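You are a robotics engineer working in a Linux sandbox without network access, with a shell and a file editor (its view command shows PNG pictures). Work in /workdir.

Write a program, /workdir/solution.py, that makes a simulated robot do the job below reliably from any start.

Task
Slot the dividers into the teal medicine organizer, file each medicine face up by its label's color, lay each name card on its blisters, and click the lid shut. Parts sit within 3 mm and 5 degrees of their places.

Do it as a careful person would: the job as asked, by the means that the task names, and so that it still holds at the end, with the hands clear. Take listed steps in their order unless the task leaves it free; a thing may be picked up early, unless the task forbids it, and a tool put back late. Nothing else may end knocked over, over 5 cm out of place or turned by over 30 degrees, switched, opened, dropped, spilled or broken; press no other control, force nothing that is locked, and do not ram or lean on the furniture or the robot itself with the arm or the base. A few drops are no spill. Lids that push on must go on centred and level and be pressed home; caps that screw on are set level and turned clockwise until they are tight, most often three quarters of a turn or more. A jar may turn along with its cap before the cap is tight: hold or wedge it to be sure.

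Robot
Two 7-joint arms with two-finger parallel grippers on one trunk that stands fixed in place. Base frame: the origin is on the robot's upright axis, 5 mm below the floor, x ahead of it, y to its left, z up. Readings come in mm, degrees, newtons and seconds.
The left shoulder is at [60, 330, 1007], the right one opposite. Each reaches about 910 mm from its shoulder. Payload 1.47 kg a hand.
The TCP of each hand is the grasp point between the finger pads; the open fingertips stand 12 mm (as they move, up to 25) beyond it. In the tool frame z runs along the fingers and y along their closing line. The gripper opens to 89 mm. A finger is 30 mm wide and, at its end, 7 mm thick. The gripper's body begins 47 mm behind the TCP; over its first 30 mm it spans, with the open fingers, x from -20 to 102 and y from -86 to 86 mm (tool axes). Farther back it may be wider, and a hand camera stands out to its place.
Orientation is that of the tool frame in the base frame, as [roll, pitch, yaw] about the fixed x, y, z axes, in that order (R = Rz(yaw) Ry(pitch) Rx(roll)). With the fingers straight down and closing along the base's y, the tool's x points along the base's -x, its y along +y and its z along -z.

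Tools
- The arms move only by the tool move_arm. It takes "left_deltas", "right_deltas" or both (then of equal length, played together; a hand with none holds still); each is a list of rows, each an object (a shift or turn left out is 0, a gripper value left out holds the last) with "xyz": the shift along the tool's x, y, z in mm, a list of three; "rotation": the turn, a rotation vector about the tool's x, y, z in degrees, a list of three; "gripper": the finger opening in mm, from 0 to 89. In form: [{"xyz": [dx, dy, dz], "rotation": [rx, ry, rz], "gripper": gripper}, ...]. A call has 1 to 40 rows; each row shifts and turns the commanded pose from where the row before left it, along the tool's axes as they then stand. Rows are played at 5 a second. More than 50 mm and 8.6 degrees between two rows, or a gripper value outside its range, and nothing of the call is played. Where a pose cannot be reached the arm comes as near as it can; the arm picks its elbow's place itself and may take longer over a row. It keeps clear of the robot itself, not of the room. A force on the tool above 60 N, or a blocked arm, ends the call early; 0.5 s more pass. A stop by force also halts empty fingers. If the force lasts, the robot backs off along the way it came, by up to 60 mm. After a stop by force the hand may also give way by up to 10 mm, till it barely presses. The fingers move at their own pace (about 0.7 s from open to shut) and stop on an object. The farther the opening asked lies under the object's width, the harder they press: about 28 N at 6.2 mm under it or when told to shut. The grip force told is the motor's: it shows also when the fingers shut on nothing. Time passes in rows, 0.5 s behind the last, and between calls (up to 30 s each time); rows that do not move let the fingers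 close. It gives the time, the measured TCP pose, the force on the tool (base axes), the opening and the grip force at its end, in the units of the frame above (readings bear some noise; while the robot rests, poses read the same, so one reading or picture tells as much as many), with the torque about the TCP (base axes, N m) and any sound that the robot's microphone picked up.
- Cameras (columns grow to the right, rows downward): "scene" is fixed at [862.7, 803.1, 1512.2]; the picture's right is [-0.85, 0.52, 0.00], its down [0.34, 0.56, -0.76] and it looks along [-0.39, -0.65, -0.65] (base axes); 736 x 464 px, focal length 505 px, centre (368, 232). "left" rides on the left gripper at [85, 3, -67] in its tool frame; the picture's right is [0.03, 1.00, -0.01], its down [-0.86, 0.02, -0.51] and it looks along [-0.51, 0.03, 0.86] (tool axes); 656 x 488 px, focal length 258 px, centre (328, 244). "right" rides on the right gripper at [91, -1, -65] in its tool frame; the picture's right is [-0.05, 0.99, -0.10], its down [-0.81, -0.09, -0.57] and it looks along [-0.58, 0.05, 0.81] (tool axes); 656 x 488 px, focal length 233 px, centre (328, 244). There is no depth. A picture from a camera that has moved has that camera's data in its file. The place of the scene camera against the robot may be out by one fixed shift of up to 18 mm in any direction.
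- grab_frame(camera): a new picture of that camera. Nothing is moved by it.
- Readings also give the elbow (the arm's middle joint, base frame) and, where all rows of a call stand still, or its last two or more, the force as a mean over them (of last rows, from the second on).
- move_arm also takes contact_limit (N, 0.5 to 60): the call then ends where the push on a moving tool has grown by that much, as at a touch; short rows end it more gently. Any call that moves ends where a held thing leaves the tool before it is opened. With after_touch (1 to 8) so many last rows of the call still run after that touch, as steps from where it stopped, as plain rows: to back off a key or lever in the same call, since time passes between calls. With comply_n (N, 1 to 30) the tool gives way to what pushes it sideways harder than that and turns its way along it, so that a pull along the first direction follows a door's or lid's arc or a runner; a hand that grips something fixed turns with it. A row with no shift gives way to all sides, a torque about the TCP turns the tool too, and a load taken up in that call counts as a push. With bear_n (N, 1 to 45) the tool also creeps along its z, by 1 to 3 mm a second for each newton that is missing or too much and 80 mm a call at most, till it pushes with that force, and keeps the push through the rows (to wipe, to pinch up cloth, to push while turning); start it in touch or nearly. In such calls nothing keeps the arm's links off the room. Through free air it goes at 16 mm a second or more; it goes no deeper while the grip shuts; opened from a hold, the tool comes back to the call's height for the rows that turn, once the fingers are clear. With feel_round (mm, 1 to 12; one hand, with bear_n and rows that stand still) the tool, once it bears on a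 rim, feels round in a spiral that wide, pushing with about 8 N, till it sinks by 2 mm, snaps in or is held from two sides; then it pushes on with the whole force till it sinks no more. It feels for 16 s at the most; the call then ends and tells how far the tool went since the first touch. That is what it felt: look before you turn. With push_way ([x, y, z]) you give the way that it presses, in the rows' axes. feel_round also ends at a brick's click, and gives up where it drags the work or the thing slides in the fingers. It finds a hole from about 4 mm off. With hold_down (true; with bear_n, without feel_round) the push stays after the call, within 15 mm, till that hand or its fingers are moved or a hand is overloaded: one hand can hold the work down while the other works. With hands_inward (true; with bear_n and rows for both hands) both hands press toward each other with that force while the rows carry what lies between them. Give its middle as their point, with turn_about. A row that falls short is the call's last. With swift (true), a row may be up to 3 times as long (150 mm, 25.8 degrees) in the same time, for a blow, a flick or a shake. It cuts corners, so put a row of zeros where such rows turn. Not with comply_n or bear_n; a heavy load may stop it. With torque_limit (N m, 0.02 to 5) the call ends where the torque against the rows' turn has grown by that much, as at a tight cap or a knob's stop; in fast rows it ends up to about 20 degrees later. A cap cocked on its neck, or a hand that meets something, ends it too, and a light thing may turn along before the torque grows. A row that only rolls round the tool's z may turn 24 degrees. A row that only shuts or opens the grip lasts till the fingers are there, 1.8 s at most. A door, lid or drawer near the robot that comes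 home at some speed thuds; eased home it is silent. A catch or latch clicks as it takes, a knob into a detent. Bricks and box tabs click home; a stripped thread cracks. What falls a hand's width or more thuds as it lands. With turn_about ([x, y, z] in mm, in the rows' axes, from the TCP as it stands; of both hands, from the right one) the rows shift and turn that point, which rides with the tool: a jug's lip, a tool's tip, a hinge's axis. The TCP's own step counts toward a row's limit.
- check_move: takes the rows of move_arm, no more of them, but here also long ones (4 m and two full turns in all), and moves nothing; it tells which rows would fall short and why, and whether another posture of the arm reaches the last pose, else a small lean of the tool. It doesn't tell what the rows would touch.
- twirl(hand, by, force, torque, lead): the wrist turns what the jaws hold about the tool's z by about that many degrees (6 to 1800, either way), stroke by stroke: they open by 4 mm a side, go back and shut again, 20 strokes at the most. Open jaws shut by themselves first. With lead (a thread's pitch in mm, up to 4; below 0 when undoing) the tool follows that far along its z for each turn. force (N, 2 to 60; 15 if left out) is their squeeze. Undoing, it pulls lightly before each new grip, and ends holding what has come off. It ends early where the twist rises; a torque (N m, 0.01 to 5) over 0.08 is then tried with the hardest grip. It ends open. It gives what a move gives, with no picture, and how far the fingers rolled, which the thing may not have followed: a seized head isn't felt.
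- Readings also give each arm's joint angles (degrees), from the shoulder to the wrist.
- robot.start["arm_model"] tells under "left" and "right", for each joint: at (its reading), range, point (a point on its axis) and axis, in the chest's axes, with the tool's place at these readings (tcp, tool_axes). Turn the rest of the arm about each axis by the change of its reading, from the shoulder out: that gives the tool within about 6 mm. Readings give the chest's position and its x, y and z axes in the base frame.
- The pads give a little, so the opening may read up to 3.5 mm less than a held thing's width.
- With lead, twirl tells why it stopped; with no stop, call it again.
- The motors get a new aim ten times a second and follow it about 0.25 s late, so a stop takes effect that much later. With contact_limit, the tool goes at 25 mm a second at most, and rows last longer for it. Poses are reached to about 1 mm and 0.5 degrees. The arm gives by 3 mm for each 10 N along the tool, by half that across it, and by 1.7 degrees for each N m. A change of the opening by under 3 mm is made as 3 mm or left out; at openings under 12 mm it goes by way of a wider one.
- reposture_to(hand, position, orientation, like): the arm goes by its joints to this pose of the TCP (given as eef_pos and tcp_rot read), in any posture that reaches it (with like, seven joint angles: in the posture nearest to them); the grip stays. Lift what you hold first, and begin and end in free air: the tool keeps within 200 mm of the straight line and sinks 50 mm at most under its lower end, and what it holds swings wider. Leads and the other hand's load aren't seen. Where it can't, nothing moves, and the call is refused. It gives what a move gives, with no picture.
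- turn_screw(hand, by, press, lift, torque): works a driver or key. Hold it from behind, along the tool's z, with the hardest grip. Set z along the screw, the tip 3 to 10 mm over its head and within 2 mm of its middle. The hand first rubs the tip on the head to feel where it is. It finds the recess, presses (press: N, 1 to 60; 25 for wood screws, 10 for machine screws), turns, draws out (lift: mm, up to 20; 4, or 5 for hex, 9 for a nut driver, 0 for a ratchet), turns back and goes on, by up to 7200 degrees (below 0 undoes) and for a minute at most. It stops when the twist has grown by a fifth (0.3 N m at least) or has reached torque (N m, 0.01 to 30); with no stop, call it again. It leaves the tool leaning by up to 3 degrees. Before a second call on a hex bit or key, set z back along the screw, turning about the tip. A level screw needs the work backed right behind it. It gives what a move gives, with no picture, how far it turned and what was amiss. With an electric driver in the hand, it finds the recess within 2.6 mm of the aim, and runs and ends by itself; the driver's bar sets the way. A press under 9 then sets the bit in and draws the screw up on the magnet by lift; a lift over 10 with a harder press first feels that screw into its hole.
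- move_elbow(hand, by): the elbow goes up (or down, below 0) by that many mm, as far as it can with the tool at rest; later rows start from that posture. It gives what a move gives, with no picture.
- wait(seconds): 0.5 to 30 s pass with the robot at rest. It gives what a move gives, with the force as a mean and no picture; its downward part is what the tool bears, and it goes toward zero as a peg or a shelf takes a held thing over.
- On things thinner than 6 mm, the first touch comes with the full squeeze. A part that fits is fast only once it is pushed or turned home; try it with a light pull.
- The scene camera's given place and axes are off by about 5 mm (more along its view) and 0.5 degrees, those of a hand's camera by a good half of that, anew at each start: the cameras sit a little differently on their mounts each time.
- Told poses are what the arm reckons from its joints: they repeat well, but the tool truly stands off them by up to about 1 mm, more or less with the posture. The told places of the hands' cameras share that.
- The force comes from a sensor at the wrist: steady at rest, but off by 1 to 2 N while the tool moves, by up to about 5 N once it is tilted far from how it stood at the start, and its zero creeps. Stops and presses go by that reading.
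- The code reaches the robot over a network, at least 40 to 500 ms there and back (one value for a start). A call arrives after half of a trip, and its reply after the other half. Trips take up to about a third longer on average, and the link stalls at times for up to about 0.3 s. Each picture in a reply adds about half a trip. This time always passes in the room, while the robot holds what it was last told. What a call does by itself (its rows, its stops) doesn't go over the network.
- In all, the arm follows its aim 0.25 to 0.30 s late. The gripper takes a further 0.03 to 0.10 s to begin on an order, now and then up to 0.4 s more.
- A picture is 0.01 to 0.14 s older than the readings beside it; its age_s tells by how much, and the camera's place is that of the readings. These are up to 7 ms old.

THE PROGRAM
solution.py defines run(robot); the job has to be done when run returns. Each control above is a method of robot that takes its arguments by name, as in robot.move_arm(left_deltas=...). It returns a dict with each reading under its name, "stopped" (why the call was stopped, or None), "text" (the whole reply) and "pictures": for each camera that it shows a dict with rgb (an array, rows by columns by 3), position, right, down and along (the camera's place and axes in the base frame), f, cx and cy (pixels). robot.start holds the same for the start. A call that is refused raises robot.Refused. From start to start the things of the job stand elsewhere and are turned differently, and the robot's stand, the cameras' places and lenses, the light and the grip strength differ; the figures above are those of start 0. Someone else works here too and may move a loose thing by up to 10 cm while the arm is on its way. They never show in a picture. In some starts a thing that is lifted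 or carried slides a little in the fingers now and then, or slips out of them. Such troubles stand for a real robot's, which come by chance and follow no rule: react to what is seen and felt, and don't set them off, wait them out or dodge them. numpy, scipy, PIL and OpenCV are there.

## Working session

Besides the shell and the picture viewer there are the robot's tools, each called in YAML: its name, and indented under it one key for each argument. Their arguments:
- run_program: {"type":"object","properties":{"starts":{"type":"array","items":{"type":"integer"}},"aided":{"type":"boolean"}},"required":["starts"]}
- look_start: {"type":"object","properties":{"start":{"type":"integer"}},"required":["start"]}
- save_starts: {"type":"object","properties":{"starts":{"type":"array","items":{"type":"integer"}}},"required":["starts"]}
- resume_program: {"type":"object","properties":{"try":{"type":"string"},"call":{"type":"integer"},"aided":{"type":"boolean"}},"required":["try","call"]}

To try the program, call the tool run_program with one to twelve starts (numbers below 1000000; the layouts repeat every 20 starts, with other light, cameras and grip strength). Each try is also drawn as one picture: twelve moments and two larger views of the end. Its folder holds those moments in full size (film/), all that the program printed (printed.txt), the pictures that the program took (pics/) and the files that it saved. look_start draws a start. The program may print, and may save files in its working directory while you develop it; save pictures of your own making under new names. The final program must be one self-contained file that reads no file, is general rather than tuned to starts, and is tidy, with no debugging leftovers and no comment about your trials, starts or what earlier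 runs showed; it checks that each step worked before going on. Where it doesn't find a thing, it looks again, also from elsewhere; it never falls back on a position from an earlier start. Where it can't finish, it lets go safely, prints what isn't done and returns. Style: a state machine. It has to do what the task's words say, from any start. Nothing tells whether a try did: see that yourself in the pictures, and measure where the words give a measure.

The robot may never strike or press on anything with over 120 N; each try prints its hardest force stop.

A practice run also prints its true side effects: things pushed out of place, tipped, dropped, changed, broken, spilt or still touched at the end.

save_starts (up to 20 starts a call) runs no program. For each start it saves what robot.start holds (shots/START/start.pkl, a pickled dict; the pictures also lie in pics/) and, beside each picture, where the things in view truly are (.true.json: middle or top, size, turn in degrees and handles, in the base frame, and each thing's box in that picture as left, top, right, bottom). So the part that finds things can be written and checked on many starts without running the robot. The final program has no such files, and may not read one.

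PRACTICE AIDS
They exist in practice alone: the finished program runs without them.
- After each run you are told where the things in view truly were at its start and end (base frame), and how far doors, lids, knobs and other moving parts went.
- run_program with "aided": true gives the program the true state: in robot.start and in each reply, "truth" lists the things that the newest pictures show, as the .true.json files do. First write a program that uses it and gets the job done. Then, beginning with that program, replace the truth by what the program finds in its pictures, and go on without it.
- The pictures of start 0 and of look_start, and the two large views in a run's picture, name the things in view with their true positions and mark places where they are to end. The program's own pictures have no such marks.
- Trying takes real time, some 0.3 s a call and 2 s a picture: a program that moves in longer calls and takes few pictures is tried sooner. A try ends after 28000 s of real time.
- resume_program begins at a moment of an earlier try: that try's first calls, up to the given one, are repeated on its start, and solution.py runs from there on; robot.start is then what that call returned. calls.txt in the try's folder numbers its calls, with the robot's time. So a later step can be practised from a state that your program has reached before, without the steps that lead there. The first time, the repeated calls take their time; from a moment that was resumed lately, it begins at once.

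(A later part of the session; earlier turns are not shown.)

```bash
cd /workdir && cat dev/src/f_finding.py
```

```text
# --------------------------------------------------------------------------
# What things look like, and finding them
# --------------------------------------------------------------------------

SIGHT = 450.0       # beyond this from the camera the small things are too small to tell


def finger_model(opening):
    """The edges of the open fingers that the hand's own camera sees against the room."""
    model = []
    for side in (-1, 1):
        front = shift(15, side * (opening / 2 + 5), 3.5) @ turn("y", 90)
        pad = shift(-1.2, side * opening / 2, -2) @ turn("z", -90 * side) @ turn("y", 90)
        model += [Patch("black", front, (15, 5), spacing=0.8, sides=(2, 2 - side)),
                  Patch("black", pad, (26, 26), spacing=2, sides=(2, 2 + side))]
    return Model(model)


def organizer_model(scene):
    """The outline but for the hinge's side, and the labels; with the lid down, the outline."""
    if scene.lid < 60:
        return Model([Patch("teal", shift(z=RIM + 3), (154, 234, RIM + 1))])
    model = [Patch("teal", shift(z=RIM - 0.5), (149.2, 229, 40.8), spacing=5, sides=(1, 2, 3))]
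    model += [Patch("white", shift(x + 13.5, y, FLOOR), (33, 60), spacing=5)
              for x in ROWS for y in COLUMNS]
    for colour, (x, y) in scene.labels.items():
        model += [Patch(colour, shift(x - 11.5, y, FLOOR), (17, 60), spacing=5),
                  Patch(colour, shift(x + 35, y, 29.8) @ turn("y", -90), (16, 60), spacing=5)]
    return Model(model, scene.contents())


def lid_model():
    rims = (80, -116.5, (140, 2)), (80, 116.5, (140, 2)), (154, 0, (2, 220))
    return Model([Patch("teal line", shift(x, y, -2) @ turn("x", face), size, spacing=6)
                  for x, y, size in rims for face in (0, 180)])


def thing_model(kind, colour):
    top = shift(z=kind.size[2] / 2)
    if kind is BUNDLE:
        return Model([Patch(colour, turn("z", 1.5) @ shift(x, y, 7.7), (9, 9), round=True)
                      for x in (-16, 0, 16) for y in (-8, 8)])
    if kind is DIVIDER:
        faces = [(top, 69, (0, 2))] + [
            (turn("z", side) @ shift(34.5, 0, 2.5) @ turn("y", 90), 31, (0,)) for side in (0, 180)]
        return Model([Patch("white line", frame, (length, 2), spacing=spacing, sides=sides)
                      for frame, length, ends in faces
                      for spacing, sides in ((2.5, (1, 3)), (0.5, ends))])
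    if kind is CARD:
        return Model([Patch(colour, top, kind.size)])
    size = np.subtract(kind.size, 1.8 * kind.round)
    return Model([Patch(colour, top, size, kind.round), Patch(ANY, top, size[:2], kind.round)])


def blobs(mask, gap):
    """The pixels of a mask's areas, largest first; gaps of some pixels don't part them."""
    groups = cv2.connectedComponents(cv2.dilate(np.uint8(mask), disc(gap)))[1] * mask
    sizes = np.bincount(groups.ravel())[1:]
    return [np.argwhere(groups == i + 1)[:, ::-1] for i in np.argsort(-sizes)[:12] if sizes[i] > 60]


def strokes(view):
    """The ends of the thin white lines in a picture."""
    mask = np.uint8(view.tint("white line") > 0.4)
    lines = cv2.HoughLinesP(mask, 1, np.pi / 180, 25, minLineLength=25, maxLineGap=2)
    return [] if lines is None else list(lines.reshape(-1, 2, 2))


def footprint(view, pixels, height):
    """The level pose, length and width of the rectangle round pixels that lie at a height."""
    (x, y), (a, b), angle = cv2.minAreaRect(np.float32(view.lift(pixels, height)[:, :2]))
    return level(x, y, height, angle + 90 * (a < b)), max(a, b), min(a, b)


def find_organizer(view):
    """The organizer's pose from one picture; its size there tells how far below it stands."""
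    model, best = organizer_model(Scene()), Fit(None, 0, 0)
    teal = binary_fill_holes(binary_closing(view.tint("teal") > 0.5, disc(5)))
    for pixels in blobs(binary_opening(teal, disc(11)), 1)[:2]:
        drop = 100 * 245 / footprint(view, pixels, view.camera[2, 3] - 100)[1]
        for side in (-90, 90):
            guesses = [footprint(view, pixels, view.camera[2, 3] - drop * scale)[0]
                       @ level(0, 0, -RIM / 2, side + angle)
                       for scale in (0.84, 0.92, 1, 1.08) for angle in (-7, 0, 7)]
            pose = search([view], model, guesses, 30, 6)
            fit = refine([view], model, pose, rise=60, reaches=(10, 7, 4, 2.5))
            if fit.share > 0.6 and fit.count > max(best.count, 120):
                best = fit
    return best


def fit_organizer(views, scene):
    """The organizer's pose, looked for ever farther from where it was."""
    model = organizer_model(scene)
    fits = []
    for span, step, angles in ((9, 3, (0,)), (30, 5, (-6, 0, 6)), (120, 6, range(-30, 31, 6))):
        pose = search(views, model, [scene.box @ turn("z", a) for a in angles], span, step)
        fits.append(refine(views, model, pose, rise=2.0 * (scene.lid > 60)))
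        if fits[-1].share > 0.75 and fits[-1].count > 100:
            break
    return max(fits, key=lambda fit: fit.share * fit.count)


def lid_angle(views, box):
    angles, model = np.arange(80, 150, 1.0), lid_model()
    ratings = [contrast(views, model, box @ lid_frame(angle), 4)[0] for angle in angles]
    return angles[np.convolve(ratings, (1, 2, 1), "same").argmax()]


def read_labels(view, box):
    """Each colour's compartment, by the floor labels; None if one of them is not plain."""
    cells = list(itertools.product(ROWS, COLUMNS))
    bands = moved(box, [[(x - 7 + a, y + b, FLOOR) for a in spread(5, 1) for b in spread(40, 2)]
                        for x, y in cells])
    match = np.array([sample(view.tint(colour), view.project(bands)).mean(axis=1)
                      for colour in MEDICINES])
    colours, places = linear_sum_assignment(-match)
    if match[colours, places].min() > 0.4:
        return {colour: cells[place] for colour, place in zip(MEDICINES, places)}
    return None


def fit_thing(views, kind, colour, guesses, span=8, sweep=12):
    """The best fit for a thing within span mm and sweep degrees of any of the guesses."""
    model = thing_model(kind, colour)
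    step, angle = (1.5, 2.5) if kind is DIVIDER else (2.5, 7.5)
    angles = [0] if kind.round else spread(2 * sweep + angle, angle)
    guesses = [guess @ turn("z", angle) for guess in guesses for angle in angles]
    return refine(views, model, search(views, model, guesses, span, step), reaches=(6, 4, 2.5))


def sightings(view, kind, colour, height):
    """Poses at which one picture seems to show a thing whose middle is at a height."""
    guesses = []
    for pixels in strokes(view) if kind is DIVIDER else blobs(view.tint(colour) > 0.5, 11):
        pose, length, width = footprint(view, pixels, height + kind.size[2] / 2 * (kind is DIVIDER))
        pose[2, 3] = height
        if (0.55 < length / kind.size[0] < 3 and width > 0.4 * kind.size[1] - 1
                and apart(pose, view.camera) < SIGHT
                and not any(apart(pose, other) < 6 for other in guesses)):
            guesses.append(pose)
            span = max(10, abs(length - kind.size[0]) / 2)
            fit = fit_thing([view], kind, colour, [pose], span, 3 if kind is DIVIDER else 90)
            if fit.share > 0.4:
                yield fit.pose


def settle(views, kind, colour, pose, scene):
    """Fits a thing with its height free, and sets it on the rest that this height tells."""
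    model = thing_model(kind, colour)
    fit = refine(views, model, pose, rise=15, reaches=(6, 4, 2.5))
    rests = {FLOOR, kind.seat_height} if scene.contains(fit.pose) else kind.rests
    gap = min((scene.counter + rest + kind.size[2] / 2 - fit.pose[2, 3] for rest in rests), key=abs)
    ray = fit.pose[:3, 3] - views[0].camera[:3, 3]
    resting = refine(views, model, shift(*ray * gap / ray[2]) @ fit.pose, reaches=(4, 2.5))
    return (resting if abs(gap) < 3.5 or resting.share > fit.share - 0.1 else fit).pose


def possible(kind, pose, scene):
    """Whether a thing can stand there: in no wall, and no divider along the labels' margins."""
    pose = inv(scene.box) @ pose
    walls = np.array([*ORGANIZER, HINGE @ block((-4, 6), (-115, 115), (-43, 0))])
    margin = kind is DIVIDER and scene.contains(scene.box @ pose) and abs(pose[1, 0]) > 0.5
    return not margin and clearance(pose, walls) > 3 and clearance(pose @ kind.block, walls) > -3


def measure(views, thing, scene):
    """A thing's fit in close views, if the last and one more show it about where it was."""
    kind, colour = thing.kind, thing.colour
    pose = settle(views, kind, colour, fit_thing(views, kind, colour, [thing.pose]).pose, scene)
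    models = [thing_model(kind, colour)] + [body_model(kind, colour)] * (kind is DIVIDER)
    fits = [[refine([view], model, pose, reaches=(4, 2.5)) for model in models] for view in views]
    *others, last = (max(fit.share * (apart(fit.pose, pose) < 4) for fit in own) for own in fits)
    worse, better = sorted((max(others), last))
    if kind.round:
        pose[:3, :3] = thing.pose[:3, :3]
    if worse > (0.6 if kind is DIVIDER else 0.3) and better > 0.45 and possible(kind, pose, scene):
        return Fit(pose, worse, len(views))
    return None


def nearest(views, pose, count):
    """The views that show a place from nearest by."""
    showing = [view for view in views if view.shows(pose[None, :3, 3])[0]]
    return sorted(showing, key=lambda view: apart(pose, view.camera))[:count]


def find_things(views, kind, colour, scene):
    """Where the views agree on things of that kind and colour, the plainest first."""
    model, fits, things = thing_model(kind, colour), [], []
    for view in views:
        for pose in sightings(view, kind, colour, scene.counter + kind.rests[0] + kind.size[2] / 2):
            near = nearest(views, pose @ shift(z=kind.size[2] / 2), 3)
            if len(near) > 1:
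                fits.append(vetted(near, model, settle(near, kind, colour, pose, scene)))
    share, rating = (0.62, 0.38) if kind is DIVIDER else (0.42, 0.14)
    for fit in sorted(fits, key=lambda fit: -fit.rating):
        if (fit.share > share and fit.rating > rating and fit.count > 50
                and possible(kind, fit.pose, scene)
                and all(apart(fit.pose, thing.pose) > 18 for thing in things)):
            yaw = heading(inv(scene.box) @ fit.pose) + 90
            things.append(Thing(kind, colour, fit.pose @ turn("z", wrap(yaw, 180) - yaw)))
    return things


def find_holder(views, scene):
    """The dividers' holder, under those that stand in it or where it was; None if not seen."""
    dividers = [thing.pose for thing in scene.loose(DIVIDER)]
    guesses = [thing.pose for thing in scene.loose(HOLDER)] + [
        level(*pose[:2, 3], scene.counter + HOLDER.size[2] / 2, heading(pose) + 90) @ shift(slot)
        for pose in dividers if tilt(pose) < 5 for slot in (-48, -16, 16, 48)]
    views = [view.behind([pose @ swollen(DIVIDER.block, 1) for pose in dividers]) for view in views]
    fits = [fit_thing(near, HOLDER, "wood", [guess], sweep=0)
            for guess in guesses if (near := nearest(views, guess, 3))]
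    fit = max((fit for fit in fits if fit.share > 0.45), key=lambda fit: fit.share, default=None)
    return fit and Thing(HOLDER, "wood", fit.pose)
```

```bash
cd /workdir && cat dev/src/h_job.py
```

```text
# --------------------------------------------------------------------------
# The job, as a state machine
# --------------------------------------------------------------------------

class State(enum.Enum):
    """Each value names the method of Job that does the step and gives the next state."""
    LOCATE = "locate"
    SURVEY = "survey"
    SEARCH = "search"
    CHOOSE = "choose"
    DRAG = "drag"
    APPROACH = "approach"
    GRASP = "grasp"
    HAND_OVER = "hand_over"
    CARRY = "carry"
    PLACE = "place"
    CHECK = "check"
    SWING_LID = "swing_lid"
    LATCH = "latch"
    LET_GO = "let_go"
    RETIRE = "retire"
    END = "end"


# Rounds of looking: x, and y to the arm's side, in the organizer's frame; distance; twist.
TOURS = (((20, 0, 150, 45), (-40, 260, 180, 40), (20, 330, 180, 80),
          (80, 330, 180, 160), (130, 190, 180, 160), (-30, 60, 150, 120)),
         ((0, 30, 150, 80), (-40, 200, 180, 60), (130, 260, 180, 40),
          (20, 330, 180, 120), (90, 190, 180, 160), (-20, 90, 150, 150)),
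         ((-20, -20, 150, 110), (-90, 150, 190, 40), (0, 420, 220, 60),
          (120, 330, 200, 120), (-100, 330, 180, 140), (20, 70, 150, 50)))

# Where a divider is tried about its slot, along it and across it.
NUDGES = (0, 0), (0, 0), (2.5, 0), (-2.5, 0), (0, 1.5), (0, -1.5), (5, 0), (-5, 0)


class Job:
    MAX_TRIES = 12      # for one errand
    MAX_LID_TRIES = 10
    MAX_SETBACKS = 25

    def __init__(self, robot):
        self.robot = robot
        self.arms = [Arm(robot, "left"), Arm(robot, "right")]
        self.eyes = {arm: Eye(robot, arm) for arm in self.arms}
        self.tours = {arm: itertools.cycle(TOURS) for arm in self.arms}
        self.scene = Scene()
        self.arm = self.arms[0]     # the one at work
        self.errand = self.thing = self.plan = None
        self.held = None            # the grip that holds the thing
        self.latched = False
        self.setbacks = self.lid_tries = self.misses = 0

    def run(self):
        state = State.LOCATE
        while state is not State.END:
            try:
                state = getattr(self, state.value)()
            except (Setback, self.robot.Refused) as setback:
                print(f"{state.value}: {setback}")
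                self.setbacks += 1
                given_up = self.setbacks > self.MAX_SETBACKS + 2
                state = (State.END if state is State.RETIRE
                         else State.RETIRE if given_up else State.LET_GO)
        undone = [str(e) for e in self.scene.errands if not e.done] + ["lid"] * (not self.latched)
        if not self.scene.errands:
            print("Nothing is done: the organizer and its labels were not made out.")
        elif undone:
            print("Not done: " + ", ".join(undone))
        else:
            print("The organizer is filled and shut.")

    # ---- moving

    def heed(self, stopped):
        if stopped and SLIPPED in stopped:
            self.held = None
            raise Setback(f"the {self.errand} slipped out of the fingers")
        return stopped

    def move(self, path, opening=None, **options):
        """A move that nothing should stop."""
        if stopped := self.heed(self.arm.follow(path, opening, **options)):
            raise Setback(stopped)

    def feel(self, path, limit, step=5.0):
        """A slow move; tells whether a touch ended it."""
        return bool(self.heed(self.arm.feel(path, limit, step)))

    def route(self, target, opening=None):
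        arm = self.arm
        movers = [*gripper_blocks(arm.opening)]
        if opening is not None:
            movers += [*gripper_blocks(opening)]
        if self.held and self.held.arm is arm:
            movers.append(inv(self.held.hold) @ self.thing.kind.block)
        hands = [a.pose @ gripper_blocks(a.opening) for a in self.arms if a is not arm]
        obstacles = np.concatenate([self.scene.obstacles(but=self.held and self.thing), *hands])
        return plan_route(arm, target, np.array(movers), self.scene, obstacles)

    def travel(self, target, opening=None):
        """Takes the working hand through free air to the target."""
        self.move(self.route(target, opening), opening, rest=1)
        if apart(self.arm.pose, target) > 10:
            raise Setback(f"the {self.arm.name} hand fell short")

    def park(self, arm):
        """Takes a hand out of the way, and there straightens an arm that has wound itself up."""
        self.arm, height = arm, self.scene.counter + 260
        target = arm.pose_at(np.array([*arm.shoulder[:2] + (240, 210 * arm.side), height,
                                       np.clip(arm.stance[3], 60, 300), 0, 0]))
        if apart(arm.pose, target) > 30:
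            self.move(self.route(target), rest=1)
        if arm.winding > 20 and arm.pose[2, 3] > height - 35:
            arm.unwind(target)

    def use(self, arm):
        """Sets an arm to work, with the other one parked."""
        for other in sorted(self.arms, key=lambda other: other is not self.arm):
            if other is not arm or (arm.winding > 55 and not self.held):
                self.park(other)
        self.arm = arm

    def withdraw(self):
        if self.arm.pose[2, 3] < self.scene.counter + 230:
            self.arm.feel([backed_off(self.arm.pose, 3), backed_off(self.arm.pose)], 12)

    # ---- looking

    def look(self):
        view = self.eyes[self.arm].look()
        if self.held:
            load = view.tool @ inv(self.held.hold) @ swollen(self.thing.kind.block, 2)
            return view.behind([load])
        return view

    def track_organizer(self, *views):
        """Takes the organizer's pose from some views, if they show it plainly."""
        fit = fit_organizer(views, self.scene)
        plain = fit.share > 0.5 and fit.count > 80
        if plain:
            self.scene.box = fit.pose
        return plain

    def aside(self, tool, *seen):
        """A clear pose near a tool's pose, and far from those seen from, for one more picture."""
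        obstacles, gripper = self.scene.obstacles(), gripper_blocks(60)
        offsets = [(x, y, 25) for x in (-45, 0) for y in (-50, 50)] + [(0, 0, 50)]
        poses = [shift(*moved(turn("z", heading(tool)), offset)) @ tool for offset in offsets]
        return min(poses, key=lambda pose: (
            self.arm.strain(pose) + crowding(clearance(pose @ gripper, obstacles), 15)
            - min(apart(pose, other) for other in (tool, *seen)) / 5
            + apart(pose, self.arm.pose) / 100))

    def examine(self, poses, opening=None):
        """Measures the thing from the poses in turn till it is plain; tells whether it was."""
        scene, thing, views = self.scene, self.thing, []
        for pose in poses:
            if pose is not self.arm.pose:
                self.travel(pose, opening)
            views.append(self.look())
            if len(views) < 2:
                continue
            if scene.contains(thing.pose):
                self.track_organizer(*(view.behind([thing.block]) for view in views))
            screened = [view.behind(scene.obstacles(but=thing, lid=False)) for view in views]
            if fit := (measure_fallen if thing.fallen else measure)(screened, thing, scene):
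                thing.pose = fit.pose
                return True
        return False

    def vantage(self, arm, point, distance, twist):
        """A pose whose fingers point at the point, leaning no more than the reach asks for."""
        obstacles, gripper = self.scene.obstacles(), gripper_blocks(89)
        axis = turn("z", arm.azimuth(point) - 90)[:2, 0]
        for lean, extra in itertools.product(range(0, 50, 5), (0, 40, 80)):
            pose = backed_off(arm.pose_at(np.array([*point, twist, *axis * lean])), distance + extra)
            if arm.strain(pose) < 4 and clearance(pose @ gripper, obstacles) > 15:
                return pose
        return None

    def tour(self, arm):
        """Pictures of the organizer and of the counter on an arm's side of it."""
        self.use(arm)
        views = []
        for x, y, distance, twist in next(self.tours[arm]):
            pose = self.vantage(arm, moved(self.scene.box, (x, y * arm.side, 0)), distance, twist)
            if pose is not None:
                self.travel(pose, 89)
                views.append(self.look())
                if len(views) == 1:
                    self.track_organizer(views[0])
        if not views:
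            raise Setback(f"the {arm.name} hand cannot get over the work")
        return views

    def take_stock(self, views, fallen=False):
        """Notes the lid's angle and the things that are still to be filed; tells if all are seen."""
        scene = self.scene
        scene.lid = lid_angle(views, scene.box)
        views = [view.behind(scene.box @ ORGANIZER) for view in views]
        scene.things = scene.loose(HOLDER)
        wanted = collections.Counter((e.kind, e.colour) for e in scene.errands if not e.done)
        for (kind, colour), count in wanted.items():
            filed = [e for e in scene.errands if e.done and e.kind is kind]
            loose = [thing for thing in find_things(views, kind, colour, scene)
                     if all(scene.offset(thing.pose, e)[0] > 10 for e in filed)][:count]
            if fallen and kind is DIVIDER:
                loose = with_fallen(views, loose, scene)[:count]
            scene.things += loose
            wanted[kind, colour] -= len(loose)
        if holder := find_holder(views, scene):
            scene.things = [thing for thing in scene.things if thing.kind is not HOLDER] + [holder]
        return not wanted.total()

    def accept(self, thing, errand):
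        """Ticks an errand off if its thing was set down by hand and sits in its place."""
        distance, angle = self.scene.offset(thing.pose, errand)
        allowance = 1 + 0.15 * max(0, errand.placings - 1)
        if (errand.set_down and errand.wants(thing)
                and distance < 2.2 * allowance and angle < 4.2 * allowance):
            errand.done = True
            self.scene.things.remove(thing)
            if distance > 3 or angle > 5:
                print(f"The {errand} stays {distance:.1f} mm and {angle:.0f} degrees off its place.")
        return errand.done

    # ---- gripping

    def reach_in(self, grip, tool):
        """Brings the open fingers round the thing; beside a flat one they go down to the ground."""
        arm = grip.arm
        touched = (self.feel([backed_off(tool, STANDOFF - 15), backed_off(tool, 8)], 4)
                   or self.feel([backed_off(tool, -9 * grip.flat)], 3, 2 if grip.flat else 4))
        if touched and (inv(tool) @ arm.pose)[2, 3] < -3:
            self.scene.shunned.append(tool)
            raise Setback(f"the hand met something on its way to the {self.errand}")
        if grip.flat:
            growth = fingertip(grip.width + 3) - fingertip(arm.opening)
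            self.move([backed_off(arm.pose, growth)], grip.width + 3, rest=1)
            self.feel([backed_off(arm.pose, -4)], 3, step=1)

    def shut_on(self, grip):
        """Shuts the fingers on the thing, on a delicate one by small steps."""
        arm, kind, width = grip.arm, self.thing.kind, grip.width
        if kind.gentle:
            for opening in np.arange(width - 0.55, width - 2.5, -0.2):
                arm.grip(opening + 4, opening)
                if arm.squeeze >= kind.gentle:
                    break
        else:
            arm.grip(max(0, width - (4 if grip.flat else 2)))
        if not arm.pinches(width):
            arm.grip(grip.opening)
            self.scene.shunned.append(arm.pose)
            raise Setback(f"the fingers missed the {self.errand}")

    def take(self, grip, pose):
        """Takes the thing, which is at that pose, with a grip."""
        tool = pose @ grip.hold
        self.reach_in(grip, tool)
        self.shut_on(grip)
        error = (inv(tool) @ grip.arm.pose)[:3, 3]
        self.held = replace(grip, hold=grip.hold @ shift(error[0], 0, error[2] * (not grip.flat)))
        self.errand.set_down, self.misses = False, 0

    def open_hand(self):
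        self.arm.grip(release_opening(self.held.width))
        self.held = None

    def put_back(self):
        """Sets the thing down where it was taken; should that fail, next time under the hand."""
        grip, thing = self.held, self.thing
        tool = thing.pose @ grip.hold
        thing.pose = raised(grip.arm.pose, tool[2, 3] - grip.arm.pose[2, 3]) @ inv(grip.hold)
        self.use(grip.arm)
        if norm((tool - grip.arm.pose)[:2, 3]) > 5:
            self.travel(backed_off(tool))
        self.feel([tool], 4)
        self.open_hand()

    def seated_tool(self):
        """The tool's pose with the thing in its seat."""
        nudge = shift(*NUDGES[self.misses * (self.thing.kind is DIVIDER)])
        return self.scene.box @ nudge @ self.plan.seat @ self.held.hold

    def try_again(self):
        self.misses += 1
        if self.misses >= (len(NUDGES) if self.thing.kind is DIVIDER else 4):
            raise Setback(f"the {self.errand} does not go down to its seat")
        return State.CARRY

    # ---- states: finding the things

    def locate(self):
        """Finds the organizer roughly, moving the hands only at their height."""
        views = [eye.first for eye in self.eyes.values()]
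        stations = itertools.product(((330, -150), (380, 60), (260, -250)), self.arms)
        while (fit := max(map(find_organizer, views), key=lambda fit: fit.count)).pose is None:
            (ahead, outward), self.arm = next(stations, ((0, 0), self.arm))
            if not ahead:
                return State.END
            stance, arm = self.arm.stance, self.arm
            station = np.array([*arm.shoulder[:2] + (ahead, outward * arm.side), *stance[2:]])
            arm.follow([arm.pose_at(s) for s in np.linspace(stance, station, 8)[1:]], rest=1)
            views = [self.look()]
            arm.follow([arm.pose_at(s) for s in np.linspace(station, stance, 8)[1:]])
        self.scene.box = fit.pose
        return State.SURVEY

    def survey(self):
        """Tunes both cameras, reads the labels and finds the things."""
        scene, views = self.scene, []
        for arm, eye in self.eyes.items():
            own = self.tour(arm)
            if not eye.find_mount(own):
                raise Setback(f"the {arm.name} camera does not make out its fingers")
            box = find_organizer(own[0]).pose
            if box is None:
                raise Setback(f"the {arm.name} camera does not make out the organizer")
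            eye.balance(own[0], box)
            scene.box, scene.labels = box, read_labels(own[0], box) or scene.labels
            self.track_organizer(own[0])
            views += own
        if not scene.labels:
            raise Setback("the labels cannot be read")
        scene.errands = list_errands(scene.labels)
        return State.CHOOSE if self.take_stock(views) else State.SEARCH

    def search(self):
        """Looks round, from ever more places, till all things are seen that are still loose."""
        views = []
        for _ in TOURS:
            for arm in sorted(self.arms, key=lambda arm: arm is not self.arm):
                views += self.tour(arm)
            if self.take_stock(views, fallen=True):
                break
        return State.CHOOSE

    def choose(self):
        """Picks the next errand of the stage in hand; what lies astray in the organizer is first."""
        scene = self.scene
        for errand in scene.errands:
            any(errand.done or self.accept(thing, errand) for thing in list(scene.things))
        pending = [e for e in scene.errands if not e.done]
        waiting = [e for e in pending if e.stage == pending[0].stage and e.tries < self.MAX_TRIES]
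        if not waiting:
            return State.RETIRE if pending else State.SWING_LID
        pairs = [(errand, thing) for errand in waiting[:1 if waiting[0].kind is DIVIDER else None]
                 for thing in scene.things if errand.wants(thing)]
        pairs = [pair for pair in pairs if scene.contains(pair[1].pose)] or pairs
        options = [(plan, errand, thing) for errand, thing in pairs
                   if (plan := plan_errand(self.arms, thing, errand, scene))]
        if options:
            self.plan, self.errand, self.thing = min(options, key=lambda option: (
                not scene.astray(option[2]),
                option[0].cost + 20 * (option[0].grips[0].arm is not self.arm)))
            self.errand.tries += 1
            awkward = self.thing.fallen and self.plan.cost > 115
            return State.DRAG if awkward and self.errand.tries % 3 else State.APPROACH
        waiting[0].tries += 3
        for self.errand, self.thing in pairs:
            if self.thing.fallen:
                return State.DRAG
        print(f"choose: no {waiting[0]} is seen where a hand can take it")
        return State.SEARCH

    # ---- states: filing one thing

    def drag(self):
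        """Slides a fallen thing with the fingertips to where they can get round it."""
        arm, (start, end) = plan_drag(self.arms, self.thing, self.scene)
        self.use(arm)
        self.travel(raised(start), 0)
        if self.feel([raised(start, 40), raised(start, -8)], 3, step=3):
            self.move([raised(end, arm.pose[2, 3] - end[2, 3])], step=3, bear_n=4)
        self.move([raised(arm.pose)], step=15)
        return State.SEARCH

    def approach(self):
        """Measures the thing from beside its standoff and from there."""
        grip, thing, expected = self.plan.grips[0], self.thing, self.thing.pose
        self.use(grip.arm)
        standoff = backed_off(expected @ grip.hold)
        beside = self.aside(standoff)
        if not self.examine([beside, standoff, self.aside(standoff, beside)], grip.opening):
            print(f"approach: the {self.errand} is not where it was")
            return State.SEARCH
        if (self.accept(thing, self.errand)
                or apart(thing.pose, expected) > 7 or askew(thing.pose, expected) > 10):
            return State.CHOOSE
        if apart(self.arm.pose, standoff) > 10:
            self.travel(standoff)
        return State.GRASP

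    def grasp(self):
        self.take(self.plan.grips[0], self.thing.pose)
        lifted = raised if self.scene.contains(self.thing.pose) else backed_off
        self.move([lifted(self.arm.pose, distance) for distance in (5, 15, STANDOFF)], step=25)
        if not self.thing.kind.gentle and not self.arm.pinches(self.held.width):
            self.heed(SLIPPED)
        return State.HAND_OVER if self.plan.meetings else State.CARRY

    def hand_over(self):
        """Passes the thing to the other hand, which takes it from another side."""
        giver, taker, thing, plan = self.held, self.plan.grips[1], self.thing, self.plan
        self.travel(plan.meetings[0] @ giver.hold)
        pose, self.arm = giver.arm.pose @ inv(giver.hold), taker.arm
        self.travel(backed_off(pose @ taker.hold), taker.opening)
        self.take(taker, pose)
        thing.pose = thing.pose @ giver.hold @ inv(taker.hold)      # should it have to be put back
        plan.grips, plan.meetings, self.arm = plan.grips[1:], plan.meetings[1:], giver.arm
        self.arm.grip(giver.opening)
        self.move([backed_off(self.arm.pose)], step=12)
        self.use(taker.arm)
        return State.HAND_OVER if plan.meetings else State.CARRY

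    def carry(self):
        """Brings the thing over its seat, and sees from there where the organizer now stands."""
        self.travel(raised(self.seated_tool()))
        if not self.track_organizer(self.look()):
            self.travel(raised(self.seated_tool(), 2 * STANDOFF))
            if not self.track_organizer(self.look()):
                raise Setback("the organizer is not where it was")
        if apart(raised(self.seated_tool()), self.arm.pose) < 7:
            return State.PLACE
        return self.try_again()

    def place(self):
        """Lowers the thing, and lets go if it is down and the organizer has stayed put."""
        arm, scene, tool = self.arm, self.scene, self.seated_tool()
        self.move([raised(tool, 50)], step=10)
        self.feel([raised(tool, 45), tool], 7 if self.thing.kind is DIVIDER else 4)
        fit = refine([self.look()], organizer_model(scene), scene.box)
        short = arm.pose[2, 3] - tool[2, 3]
        if short > 10 or fit.share < 0.3 or apart(fit.pose, scene.box) > 5:
            self.move([raised(arm.pose, STANDOFF - short)], step=10)
            return self.try_again()
        self.open_hand()
        self.errand.set_down = True
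        self.errand.placings += 1
        self.move([raised(arm.pose, height) for height in (4, 12, 26, STANDOFF)], rest=1)
        return State.CHECK

    def check(self):
        """Measures how the thing sits; one that is off its place is taken up again."""
        thing, above = self.thing, self.arm.pose
        thing.pose = self.scene.box @ level(*self.errand.seat[:3, 3], heading(self.plan.seat))
        beside = self.aside(above)
        if not self.examine([above, beside, self.aside(above, beside)]):
            print(f"check: the {self.errand} is not seen in its place")
            return State.SEARCH
        if not self.accept(thing, self.errand):
            print(f"check: the {self.errand} is off its place")
        return State.CHOOSE

    # ---- states: the lid, and the end

    def swing_lid(self):
        """Takes the lid's edge loosely between the fingers and leads it down."""
        scene = self.scene
        self.lid_tries += 1
        arm, poses = plan_swing(self.arms, scene)
        self.use(arm)
        self.travel(poses[0], 80)
        self.track_organizer(self.look())
        arm, poses = plan_swing([arm], scene)
        self.travel(poses[0])
        for opening, path in ((80, poses[1:3]), (24, poses[3:4]), (24, poses[4:])):
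            if arm.feel(path, 6, opening=opening):
                raise Setback("the lid does not swing freely")
        self.move([backed_off(arm.pose, 45)], step=6)
        scene.lid = 3
        return State.LATCH

    def over_lid(self, x, height):
        """The pose with the shut fingertips so high over the middle line of the shut lid."""
        arm, point = self.arm, self.scene.box @ shift(x, 0, LID_TOP + fingertip(0) + height)
        return min((point @ turn("z", yaw) @ DOWN for yaw in (-90, 90)),
                   key=lambda pose: abs(arm.posture(pose)[1] - arm.stance[3]))

    def feel_lid(self):
        """How far the lid stands above its shut height; None if it is not over the organizer."""
        arm, clicks = self.arm, self.arm.clicks
        self.travel(self.over_lid(-55, 25))
        if not self.feel([self.over_lid(-55, -9)], 3, step=2):
            return None
        if arm.clicks and not clicks:       # a light catch has taken under the mere touch
            return self.feel_lid()
        return arm.pose[2, 3] - self.over_lid(-55, 0)[2, 3]

    def press_lid(self, gape):
        """Presses over the catch, a little harder each time, till it clicks."""
        arm = self.arm
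        self.move([self.over_lid(x, gape + 4) for x in (-55, -69)], step=10)
        idle, clicks = arm.support, arm.clicks
        for _ in range(20):
            if arm.push(2.5) or arm.clicks > clicks or arm.support - idle > 52:
                break
        arm.push(-0.6 * max(arm.support - idle, 5))
        self.move([self.over_lid(-69, 20)], step=10)

    def latch(self):
        """Feels that the lid is down, presses it home, and feels that it stays there."""
        scene, arm = self.scene, self.arm
        self.lid_tries += 1
        self.use(arm)
        self.travel(self.over_lid(-60, 80), 0)
        scene.lid = 3
        self.track_organizer(self.look())
        gape = ajar = self.feel_lid()
        if ajar is not None and (3.2 if arm.clicks else -5) < ajar < 12:
            self.press_lid(ajar)
            gape = self.feel_lid()
        self.move([self.over_lid(-55, 30), self.over_lid(-60, 80)], rest=1)
        if gape is None:
            scene.lid = 100
            print("latch: the lid is not down")
            return State.SEARCH if self.lid_tries < self.MAX_LID_TRIES else State.RETIRE
        pressed = scene.box
        self.track_organizer(self.look())
        if gape > max(3.2, ajar - 4.5) or apart(pressed, scene.box) > 15:
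            raise Setback("the lid has not clicked shut")
        self.latched = True
        return State.RETIRE

    def let_go(self):
        """After a setback: puts a held thing back and draws the hand away."""
        if self.held:
            if self.arm is not self.held.arm:
                self.withdraw()
            self.put_back()
        self.withdraw()
        if self.setbacks > self.MAX_SETBACKS or self.lid_tries >= self.MAX_LID_TRIES:
            return State.RETIRE
        if self.lid_tries:
            return State.LATCH
        return State.SEARCH if self.scene.errands else State.SURVEY

    def retire(self):
        for arm in sorted(self.arms, key=lambda arm: arm is not self.arm):
            self.park(arm)
        return State.END


def run(robot):
    Job(robot).run()
```

```bash
cd /workdir && cat dev/src/e_views.py dev/t_slide.py
```

```text
# --------------------------------------------------------------------------
# Pictures
# --------------------------------------------------------------------------

# The middle and half width of each colour's hue, and the saturations over which it sets in.
HUES = {"red": (-1, 16, 0.2, 0.55), "yellow": (50, 12, 0.3, 0.7), "green": (143, 27, 0.1, 0.3),
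        "teal": (178, 30, 0.08, 0.25), "blue": (222, 20, 0.14, 0.36),
        "purple": (266, 28, 0.1, 0.35), "pink": (331, 22, 0.1, 0.32), "wood": (28, 14, 0.25, 0.5)}
ANY = "any"         # stands for a face that is just brighter or darker than what is round it
FAINT = "faint"     # the same for a white face, where a slight difference has to do


def ramp(values, zero, one):
    return np.clip((values - zero) / (one - zero), 0, 1)


def neutralizing(colours):
    """The gains that make some colours gray on the whole, the dark and the glaring left out."""
    total = colours[np.abs(colours.max(axis=1) - 165.0) < 75].sum(axis=0) + 1000.0
    return total.mean() / total


def disc(width):
    return cv2.getStructuringElement(cv2.MORPH_ELLIPSE, (width, width))


def sample(image, pixels):
    """An image's values between its pixels."""
    rows = pixels.reshape(-1, pixels.shape[-2], 2).astype(np.float32)
    values = cv2.remap(image, rows, None, cv2.INTER_LINEAR, borderMode=cv2.BORDER_REPLICATE)
    return values.reshape(pixels.shape[:-1] + image.shape[2:])


def likeness(rgb, colour):
    """How much each pixel is of a colour, from 0 to 1; for ANY, how bright it is."""
    hue, saturation, value = cv2.split(cv2.cvtColor(rgb, cv2.COLOR_RGB2HSV))
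    if colour == ANY:
        return ramp(value, 40, 240)
    if colour == FAINT:
        return rgb.min(axis=2) / 50
    if colour == "blank":
        smooth = np.log(cv2.GaussianBlur(rgb.min(axis=2), (0, 0), 0.8) + 40)
        relief = cv2.morphologyEx(smooth, cv2.MORPH_GRADIENT, disc(5))
        return ramp(saturation, 0.4, 0.05) * ramp(value, 40, 100) * ramp(relief, 0.08, 0.025)
    if colour == "black":
        return ramp(value, 115, 35)
    if colour == "white":
        return ramp(saturation, 0.36, 0.1) * ramp(value, 40, 140)
    if colour == "white line":
        whiteness = rgb.min(axis=2)
        ridge = cv2.morphologyEx(whiteness, cv2.MORPH_TOPHAT, disc(9))
        return ramp(ridge / (whiteness + 30), 0.02, 0.25) ** 0.7 * likeness(rgb, "white")
    if colour == "teal line":
        coolness = np.log((rgb[..., 1] + rgb[..., 2] + 40) / (2 * rgb[..., 0] + 40))
        return ramp(cv2.morphologyEx(coolness, cv2.MORPH_TOPHAT, disc(15)), 0.03, 0.2)
    middle, half_width, pale, full = HUES[colour]
    return (ramp(np.abs(wrap(hue - middle)), half_width + 5, half_width - 5)
            * ramp(saturation, pale, full) * ramp(saturation * value, 8, 20))


class View:
    """A hand camera's picture, with the hand as it stood."""

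    def __init__(self, eye, picture):
        self.eye, self.rgb = eye, picture["rgb"].astype(np.float32)
        self.focal, self.centre = picture["f"], np.array([picture["cx"], picture["cy"]]) - 0.5
        self.tool, self.opening = camera_pose(picture) @ inv(eye.told_mount), eye.arm.opening
        self.screens = [*self.tool @ swollen(gripper_blocks(self.opening)[:10], 2)]
        self.tints = {}

    @property
    def camera(self):
        return self.tool @ self.eye.mount

    def project(self, points):
        seen = moved(inv(self.camera), points)
        return seen[..., :2] / np.maximum(seen[..., 2:], 1) * self.focal + self.centre

    def lift(self, pixels, height):
        """Where the rays through pixels meet a level plane."""
        camera, slopes = self.camera, (np.asarray(pixels) - self.centre) / self.focal
        rays = slopes @ camera[:3, :2].T + camera[:3, 2]
        return camera[:3, 3] + rays * (height - camera[2, 3]) / np.minimum(rays[..., 2:], -0.05)

    def behind(self, screens):
        """The same view, with more blocks that hide things."""
        view = copy.copy(self)
        view.screens = [*self.screens, *screens]
        return view

    def shows(self, points):
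        """Which points are in the picture, and behind neither the gripper nor a screen."""
        framed = (np.abs(self.project(points) - self.centre) < self.centre - 4).all(axis=-1)
        inverse = inv(np.reshape(self.screens, (-1, 4, 4)))
        start = (inverse @ self.camera[:, 3])[:, :3, None]
        way = inverse[:, :3, :3] @ (points - self.camera[:3, 3]).T + 1e-9
        crossings = (-1 - start) / way, (1 - start) / way
        enter, leave = np.minimum(*crossings).max(axis=1), np.maximum(*crossings).min(axis=1)
        return framed & ~((0 < enter) & (enter < np.minimum(leave, 0.98))).any(axis=0)

    def tint(self, colour):
        if colour not in self.tints:
            rgb = cv2.GaussianBlur(self.rgb, (0, 0), 0.7) * np.float32(self.eye.gains)
            self.tints[colour] = np.float32(likeness(rgb, colour))
        return self.tints[colour]


def camera_pose(picture):
    pose = shift(*picture["position"])
    axes = np.transpose([picture["right"], picture["down"], picture["along"]])
    pose[:3, :3] = Rotation.from_matrix(axes).as_matrix()
    return pose


class Patch:
    """A prism of one colour, hanging from the middle of its top face; flat if it has no depth."""

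    def __init__(self, colour, frame, size, round=False, spacing=2.5, sides=range(4)):
        self.colour, self.frame, self.size = colour, frame, (*size, 0)[:3]
        if round:
            angles = np.linspace(0, 2 * np.pi, int(np.pi * size[0] / spacing), endpoint=False)
            self.normals = np.stack([np.cos(angles), np.sin(angles), 0 * angles], axis=1)
            self.points = self.normals * size[0] / 2
        else:
            rim = [(turn("z", 90 * side)[:3, :3], size[side % 2] / 2, along)
                   for side in sides for along in spread(size[1 - side % 2], spacing)]
            self.normals = np.array([axes[:, 0] for axes, _, _ in rim])
            self.points = np.array([axes @ (out, along, 0) for axes, out, along in rim])

    def excess(self, inside, outside):
        return np.abs(inside - outside) if self.colour in (ANY, FAINT) else inside - outside

    def outline(self, eye):
        """Points of its silhouette as seen from eye, with the ways out of it and along it."""
        eye = moved(inv(self.frame), eye)
        facing = ((eye - self.points) * self.normals).sum(axis=1) > 0
        points = self.points - np.outer(facing, (0, 0, self.size[2]))
        axes, count = self.frame[:3, :3].T, len(points) * (eye[2] > 0.2 * norm(eye))
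        return np.array([moved(self.frame, points), self.normals @ axes,
                         np.cross((0, 0, 1), self.normals) @ axes])[:, :count]


def spread(length, spacing):
    """Places at about that spacing along a stretch that lies evenly about zero."""
    count = max(1, round(length / spacing))
    return ((np.arange(count) + 0.5) / count - 0.5) * length


@dataclass
class Model:
    """What a thing looks like: its patches, and the blocks of its own that may hide them."""
    patches: list
    blocks: tuple = ()

    def outlines(self, view, pose):
        """Each patch, with as much of its outline as the view shows."""
        eye = moved(inv(pose), view.camera[:3, 3])
        view = view.behind([pose @ part for part in self.blocks])
        for patch in self.patches:
            outline = patch.outline(eye)
            outline = outline[:, view.shows(moved(pose, outline[0]))]
            if outline.size:
                yield patch, outline


@dataclass
class Edges:
    """Points of a model, and the edges that were found for them in a view."""
    view: View
    points: np.ndarray
    pixels: np.ndarray
    normals: np.ndarray
    weights: np.ndarray

    def misses(self, pose):
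        return ((self.view.project(moved(pose, self.points)) - self.pixels) * self.normals).sum(1)


def find_edges(view, model, pose, reach):
    """Looks across a model's outline, reach pixels each way, for where its colour ends."""
    found = [(np.zeros((0, 3)), np.zeros((0, 2)), np.zeros((0, 2)), np.zeros(0))]
    steps = np.arange(-reach - 2, reach + 2.1, 0.5)
    for patch, (points, outward, along) in model.outlines(view, pose):
        pixels, beyond, ahead = view.project(moved(pose, [points, points + outward, points + along]))
        normals = unit(ahead - pixels) @ ((0, 1), (-1, 0))
        normals *= np.sign(((beyond - pixels) * normals).sum(axis=1, keepdims=True))
        lines = pixels[:, None] + steps[:, None] * normals[:, None]
        tint, rgb = sample(view.tint(patch.colour), lines), sample(view.rgb, lines)
        drop = np.clip(2 * patch.excess(tint[:, :-8], tint[:, 8:]), 0, 1)
        slope = norm(rgb[:, 3:-5] - rgb[:, 5:-3], axis=-1)
        rating = drop * np.sqrt(slope) * (1 - 0.6 * np.abs(steps[4:-4]) / reach)
        peaks = slope[:, 1:-1] >= np.maximum(slope[:, :-2], slope[:, 2:])
        rows, best = np.arange(len(points)), (rating[:, 1:-1] * peaks).argmax(axis=1)
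        before, peak, after = (slope[rows, best + i] for i in range(3))
        offsets = steps[best + 5] + 0.25 * np.clip(
            (after - before) / (2 * peak - before - after + 1e-6), -1, 1)
        found.append((points, pixels + offsets[:, None] * normals, normals,
                      drop[rows, best + 1] * peaks[rows, best]))
    return Edges(view, *map(np.concatenate, zip(*found)))


def contrast(views, model, pose, margin, offsets=((0, 0, 0),)):
    """For offsets from a pose: how much more colour lies inside the outline than outside."""
    total, count = np.zeros(len(offsets)), 10
    for view in views:
        for patch, (points, outward, _) in model.outlines(view, pose):
            inside, outside = (
                sample(view.tint(patch.colour),
                       view.project(moved(pose, points + way * outward) + np.array(offsets)[:, None]))
                for way in (-min(margin, min(patch.size[:2]) / 2), margin))
            total += patch.excess(inside, outside).sum(axis=1)
            count += len(points)
    return total / count


def search(views, model, guesses, span, step):
    """The pose with the best contrast on a grid about any of the guesses."""
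    grid = np.arange(-span, span + 0.1, step)
    offsets = np.array([(x, y, 0) for x in grid for y in grid])
    ratings = np.array([contrast(views, model, guess, max(step, 2.5), offsets)
                        for guess in guesses])
    guess, offset = np.unravel_index(ratings.argmax(), ratings.shape)
    return shift(*offsets[offset]) @ guesses[guess]


def softened(misses, reach):
    """Misses in pixels, such that their squares grow ever more slowly beyond a part of reach."""
    return np.sign(misses) * np.sqrt(np.log1p((4 * misses / reach) ** 2))


@dataclass
class Fit:
    pose: np.ndarray
    share: float    # of the visible outline that lies on edges
    count: int      # of such outline points
    rating: float = 0.0


def refine(views, model, pose, rise=0.0, lean=0.0, reaches=(8, 4, 2.5)):
    """Fits a model to the views' edges, its height free by about rise and its tilt by lean."""
    def posed(change):
        turned = spin(change[3:] * (lean, lean, 1))
        turned[:3, 3] = pose[:3, 3] + change[:3] * (1, 1, rise)
        return turned @ shift(*-pose[:3, 3]) @ pose

    change = np.zeros(6)
    for reach in reaches:
        edges = [find_edges(view, model, posed(change), reach) for view in views]
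        change = least_squares(
            lambda change: np.concatenate(
                [change * (0.05, 0.05, 3, 3, 3, 0.05)]
                + [e.weights * softened(e.misses(posed(change)), reach) for e in edges]),
            change, max_nfev=12).x
    hits = np.concatenate([(e.weights > 0.3) & (np.abs(e.misses(posed(change))) < 1.5) for e in edges])
    return Fit(posed(change), hits.sum() / max(len(hits), 1), hits.sum())


def vetted(views, model, pose):
    """A pose as the two views bear it out that do so best, each with a small error of its own."""
    fits = [refine([view], model, pose, reaches=(4, 2.5)) for view in views]
    for view, fit in zip(views, fits):
        fit.rating = fit.share * contrast([view], model, fit.pose, 2.5)[0]
    first, second = sorted(fits + [Fit(pose, 0, 0)] * 2, key=lambda fit: -fit.rating)[:2]
    return Fit(pose, (first.share + second.share) / 2, first.count + second.count,
               (first.rating + second.rating) / 2)


class Eye:
    """A hand's camera, with its place on the hand and its white balance."""

    def __init__(self, robot, arm):
        self.robot, self.arm = robot, arm
        picture = robot.start["pictures"][arm.name]
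        self.mount = self.told_mount = inv(arm.pose) @ camera_pose(picture)
        self.gains = neutralizing(picture["rgb"].reshape(-1, 3)) ** 0.65
        self.first = View(self, picture)

    def look(self):
        return View(self, self.robot.grab_frame(camera=self.arm.name)["pictures"][self.arm.name])

    def find_mount(self, views):
        """Corrects the camera's place by where the views show the wide open fingers."""
        view = copy.copy(views[0])
        view.rgb, view.screens, view.tints = np.max([v.rgb for v in views], axis=0), [], {}
        fit = refine([view], finger_model(view.opening), view.tool, rise=30, reaches=(16, 10, 5, 2.5))
        if fit.share > 0.8:
            self.mount = inv(fit.pose) @ view.camera
        return fit.share > 0.8

    def balance(self, view, box):
        """Takes the black and white parts of the floor labels for neutral."""
        points = moved(box, [(x + 13.5 + a, y + b, FLOOR) for x in ROWS for y in COLUMNS
                             for a in spread(27, 1.5) for b in spread(54, 1.5)])
        points = points[view.behind(box @ swollen(ORGANIZER, 3)).shows(points)]
        self.gains, view.tints = neutralizing(sample(view.rgb, view.project(points))), {}


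import os; os.environ['OMP_NUM_THREADS']='1'
from vd import *
from multiprocessing import Pool
M=thing_model(DIVIDER,'white'); BM=body_model(DIVIDER,'white'); S=np.arange(-25,25.1,.5)
def curves(V,P):
    off=np.outer(S,P[:3,0]); out={}
    for mg in(.8,1.5):
        for nm,m in(('r',M),('b',BM)):
            for view in V:
                for patch,(pts,outw,_) in m.outlines(view,P):
                    ins,ou=(sample(view.tint(patch.colour),view.project(moved(P,pts+w*outw)+off[:,None])) for w in(-min(mg,min(patch.size[:2])/2),mg))
                    ex=patch.excess(ins,ou); end=np.abs(outw[:,0])>.5
                    for cl in(.25,.5,1):
                        for e in(0,1): out[nm,mg,cl,e]=out.get((nm,mg,cl,e),0)+np.clip(ex[:,end==e]/cl,-1,1).sum(1)
    return out
def one(run):
    out=[]
    try: recs,get=all_views(run)
    except Exception as e: return out
    for g in groups(recs,('approach','check')):
        g=g[:2]; r=g[-1]
        if len(g)<2 or not r['truth'] or tilt(r['thing'])>15 or r['errands'][r['errand']][0]!='divider': continue
        t=target(r)
        if t is None or t.tilt>5 or apart(t.pose,r['thing'])>25: continue
        V=[get(q) for q in g]; sc=scene_at(r,V); sc.things=[u for u in sc.things if apart(u.pose,r['thing'])>1]; V=[v.behind(sc.obstacles(lid=False)) for v in V]
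        P=refine(V,M,fit_thing(V,DIVIDER,'white',[t.pose],span=3,sweep=3).pose,rise=15,reaches=(6,4,2.5)).pose; P=P@shift(-(inv(t.pose)@P)[0,3])
        out.append((run,r['n'],r['state'],curves(V,P)))
    return out
cv2.setNumThreads(1)
R=sum(Pool(2).map(one,runs(sys.argv[1]),1),[]); pickle.dump(R,open('../tmp/slide.pkl','wb')); print(len(R))
res=[]
for mg,cr,cb,wre,wb,wbe in itertools.product((.8,1.5),(.25,.5,1),(.25,.5,1),(1,2),(0,1),(0,1,2)):
    E=[];Mg=[]
    for run,n,s,c in R:
        g=lambda *k:c.get(k,0)
        y=g('r',mg,cr,0)+wre*g('r',mg,cr,1)+wb*g('b',mg,cb,0)+wbe*g('b',mg,cb,1); y=np.convolve(y,(1,2,3,2,1),'same')/9; E.append(S[y.argmax()]); Mg.append(y[abs(S)<3].max()-y[abs(S)>4].max())
    E=np.array(E); res.append((-np.sort(Mg)[:5].mean(),(abs(E)>3).sum(),E.std(),mg,cr,cb,wre,wb,wbe))
print(np.array(sorted(res)[:12])); print(np.array([r for r in res if r[6:]==(1,1,1)]))
```

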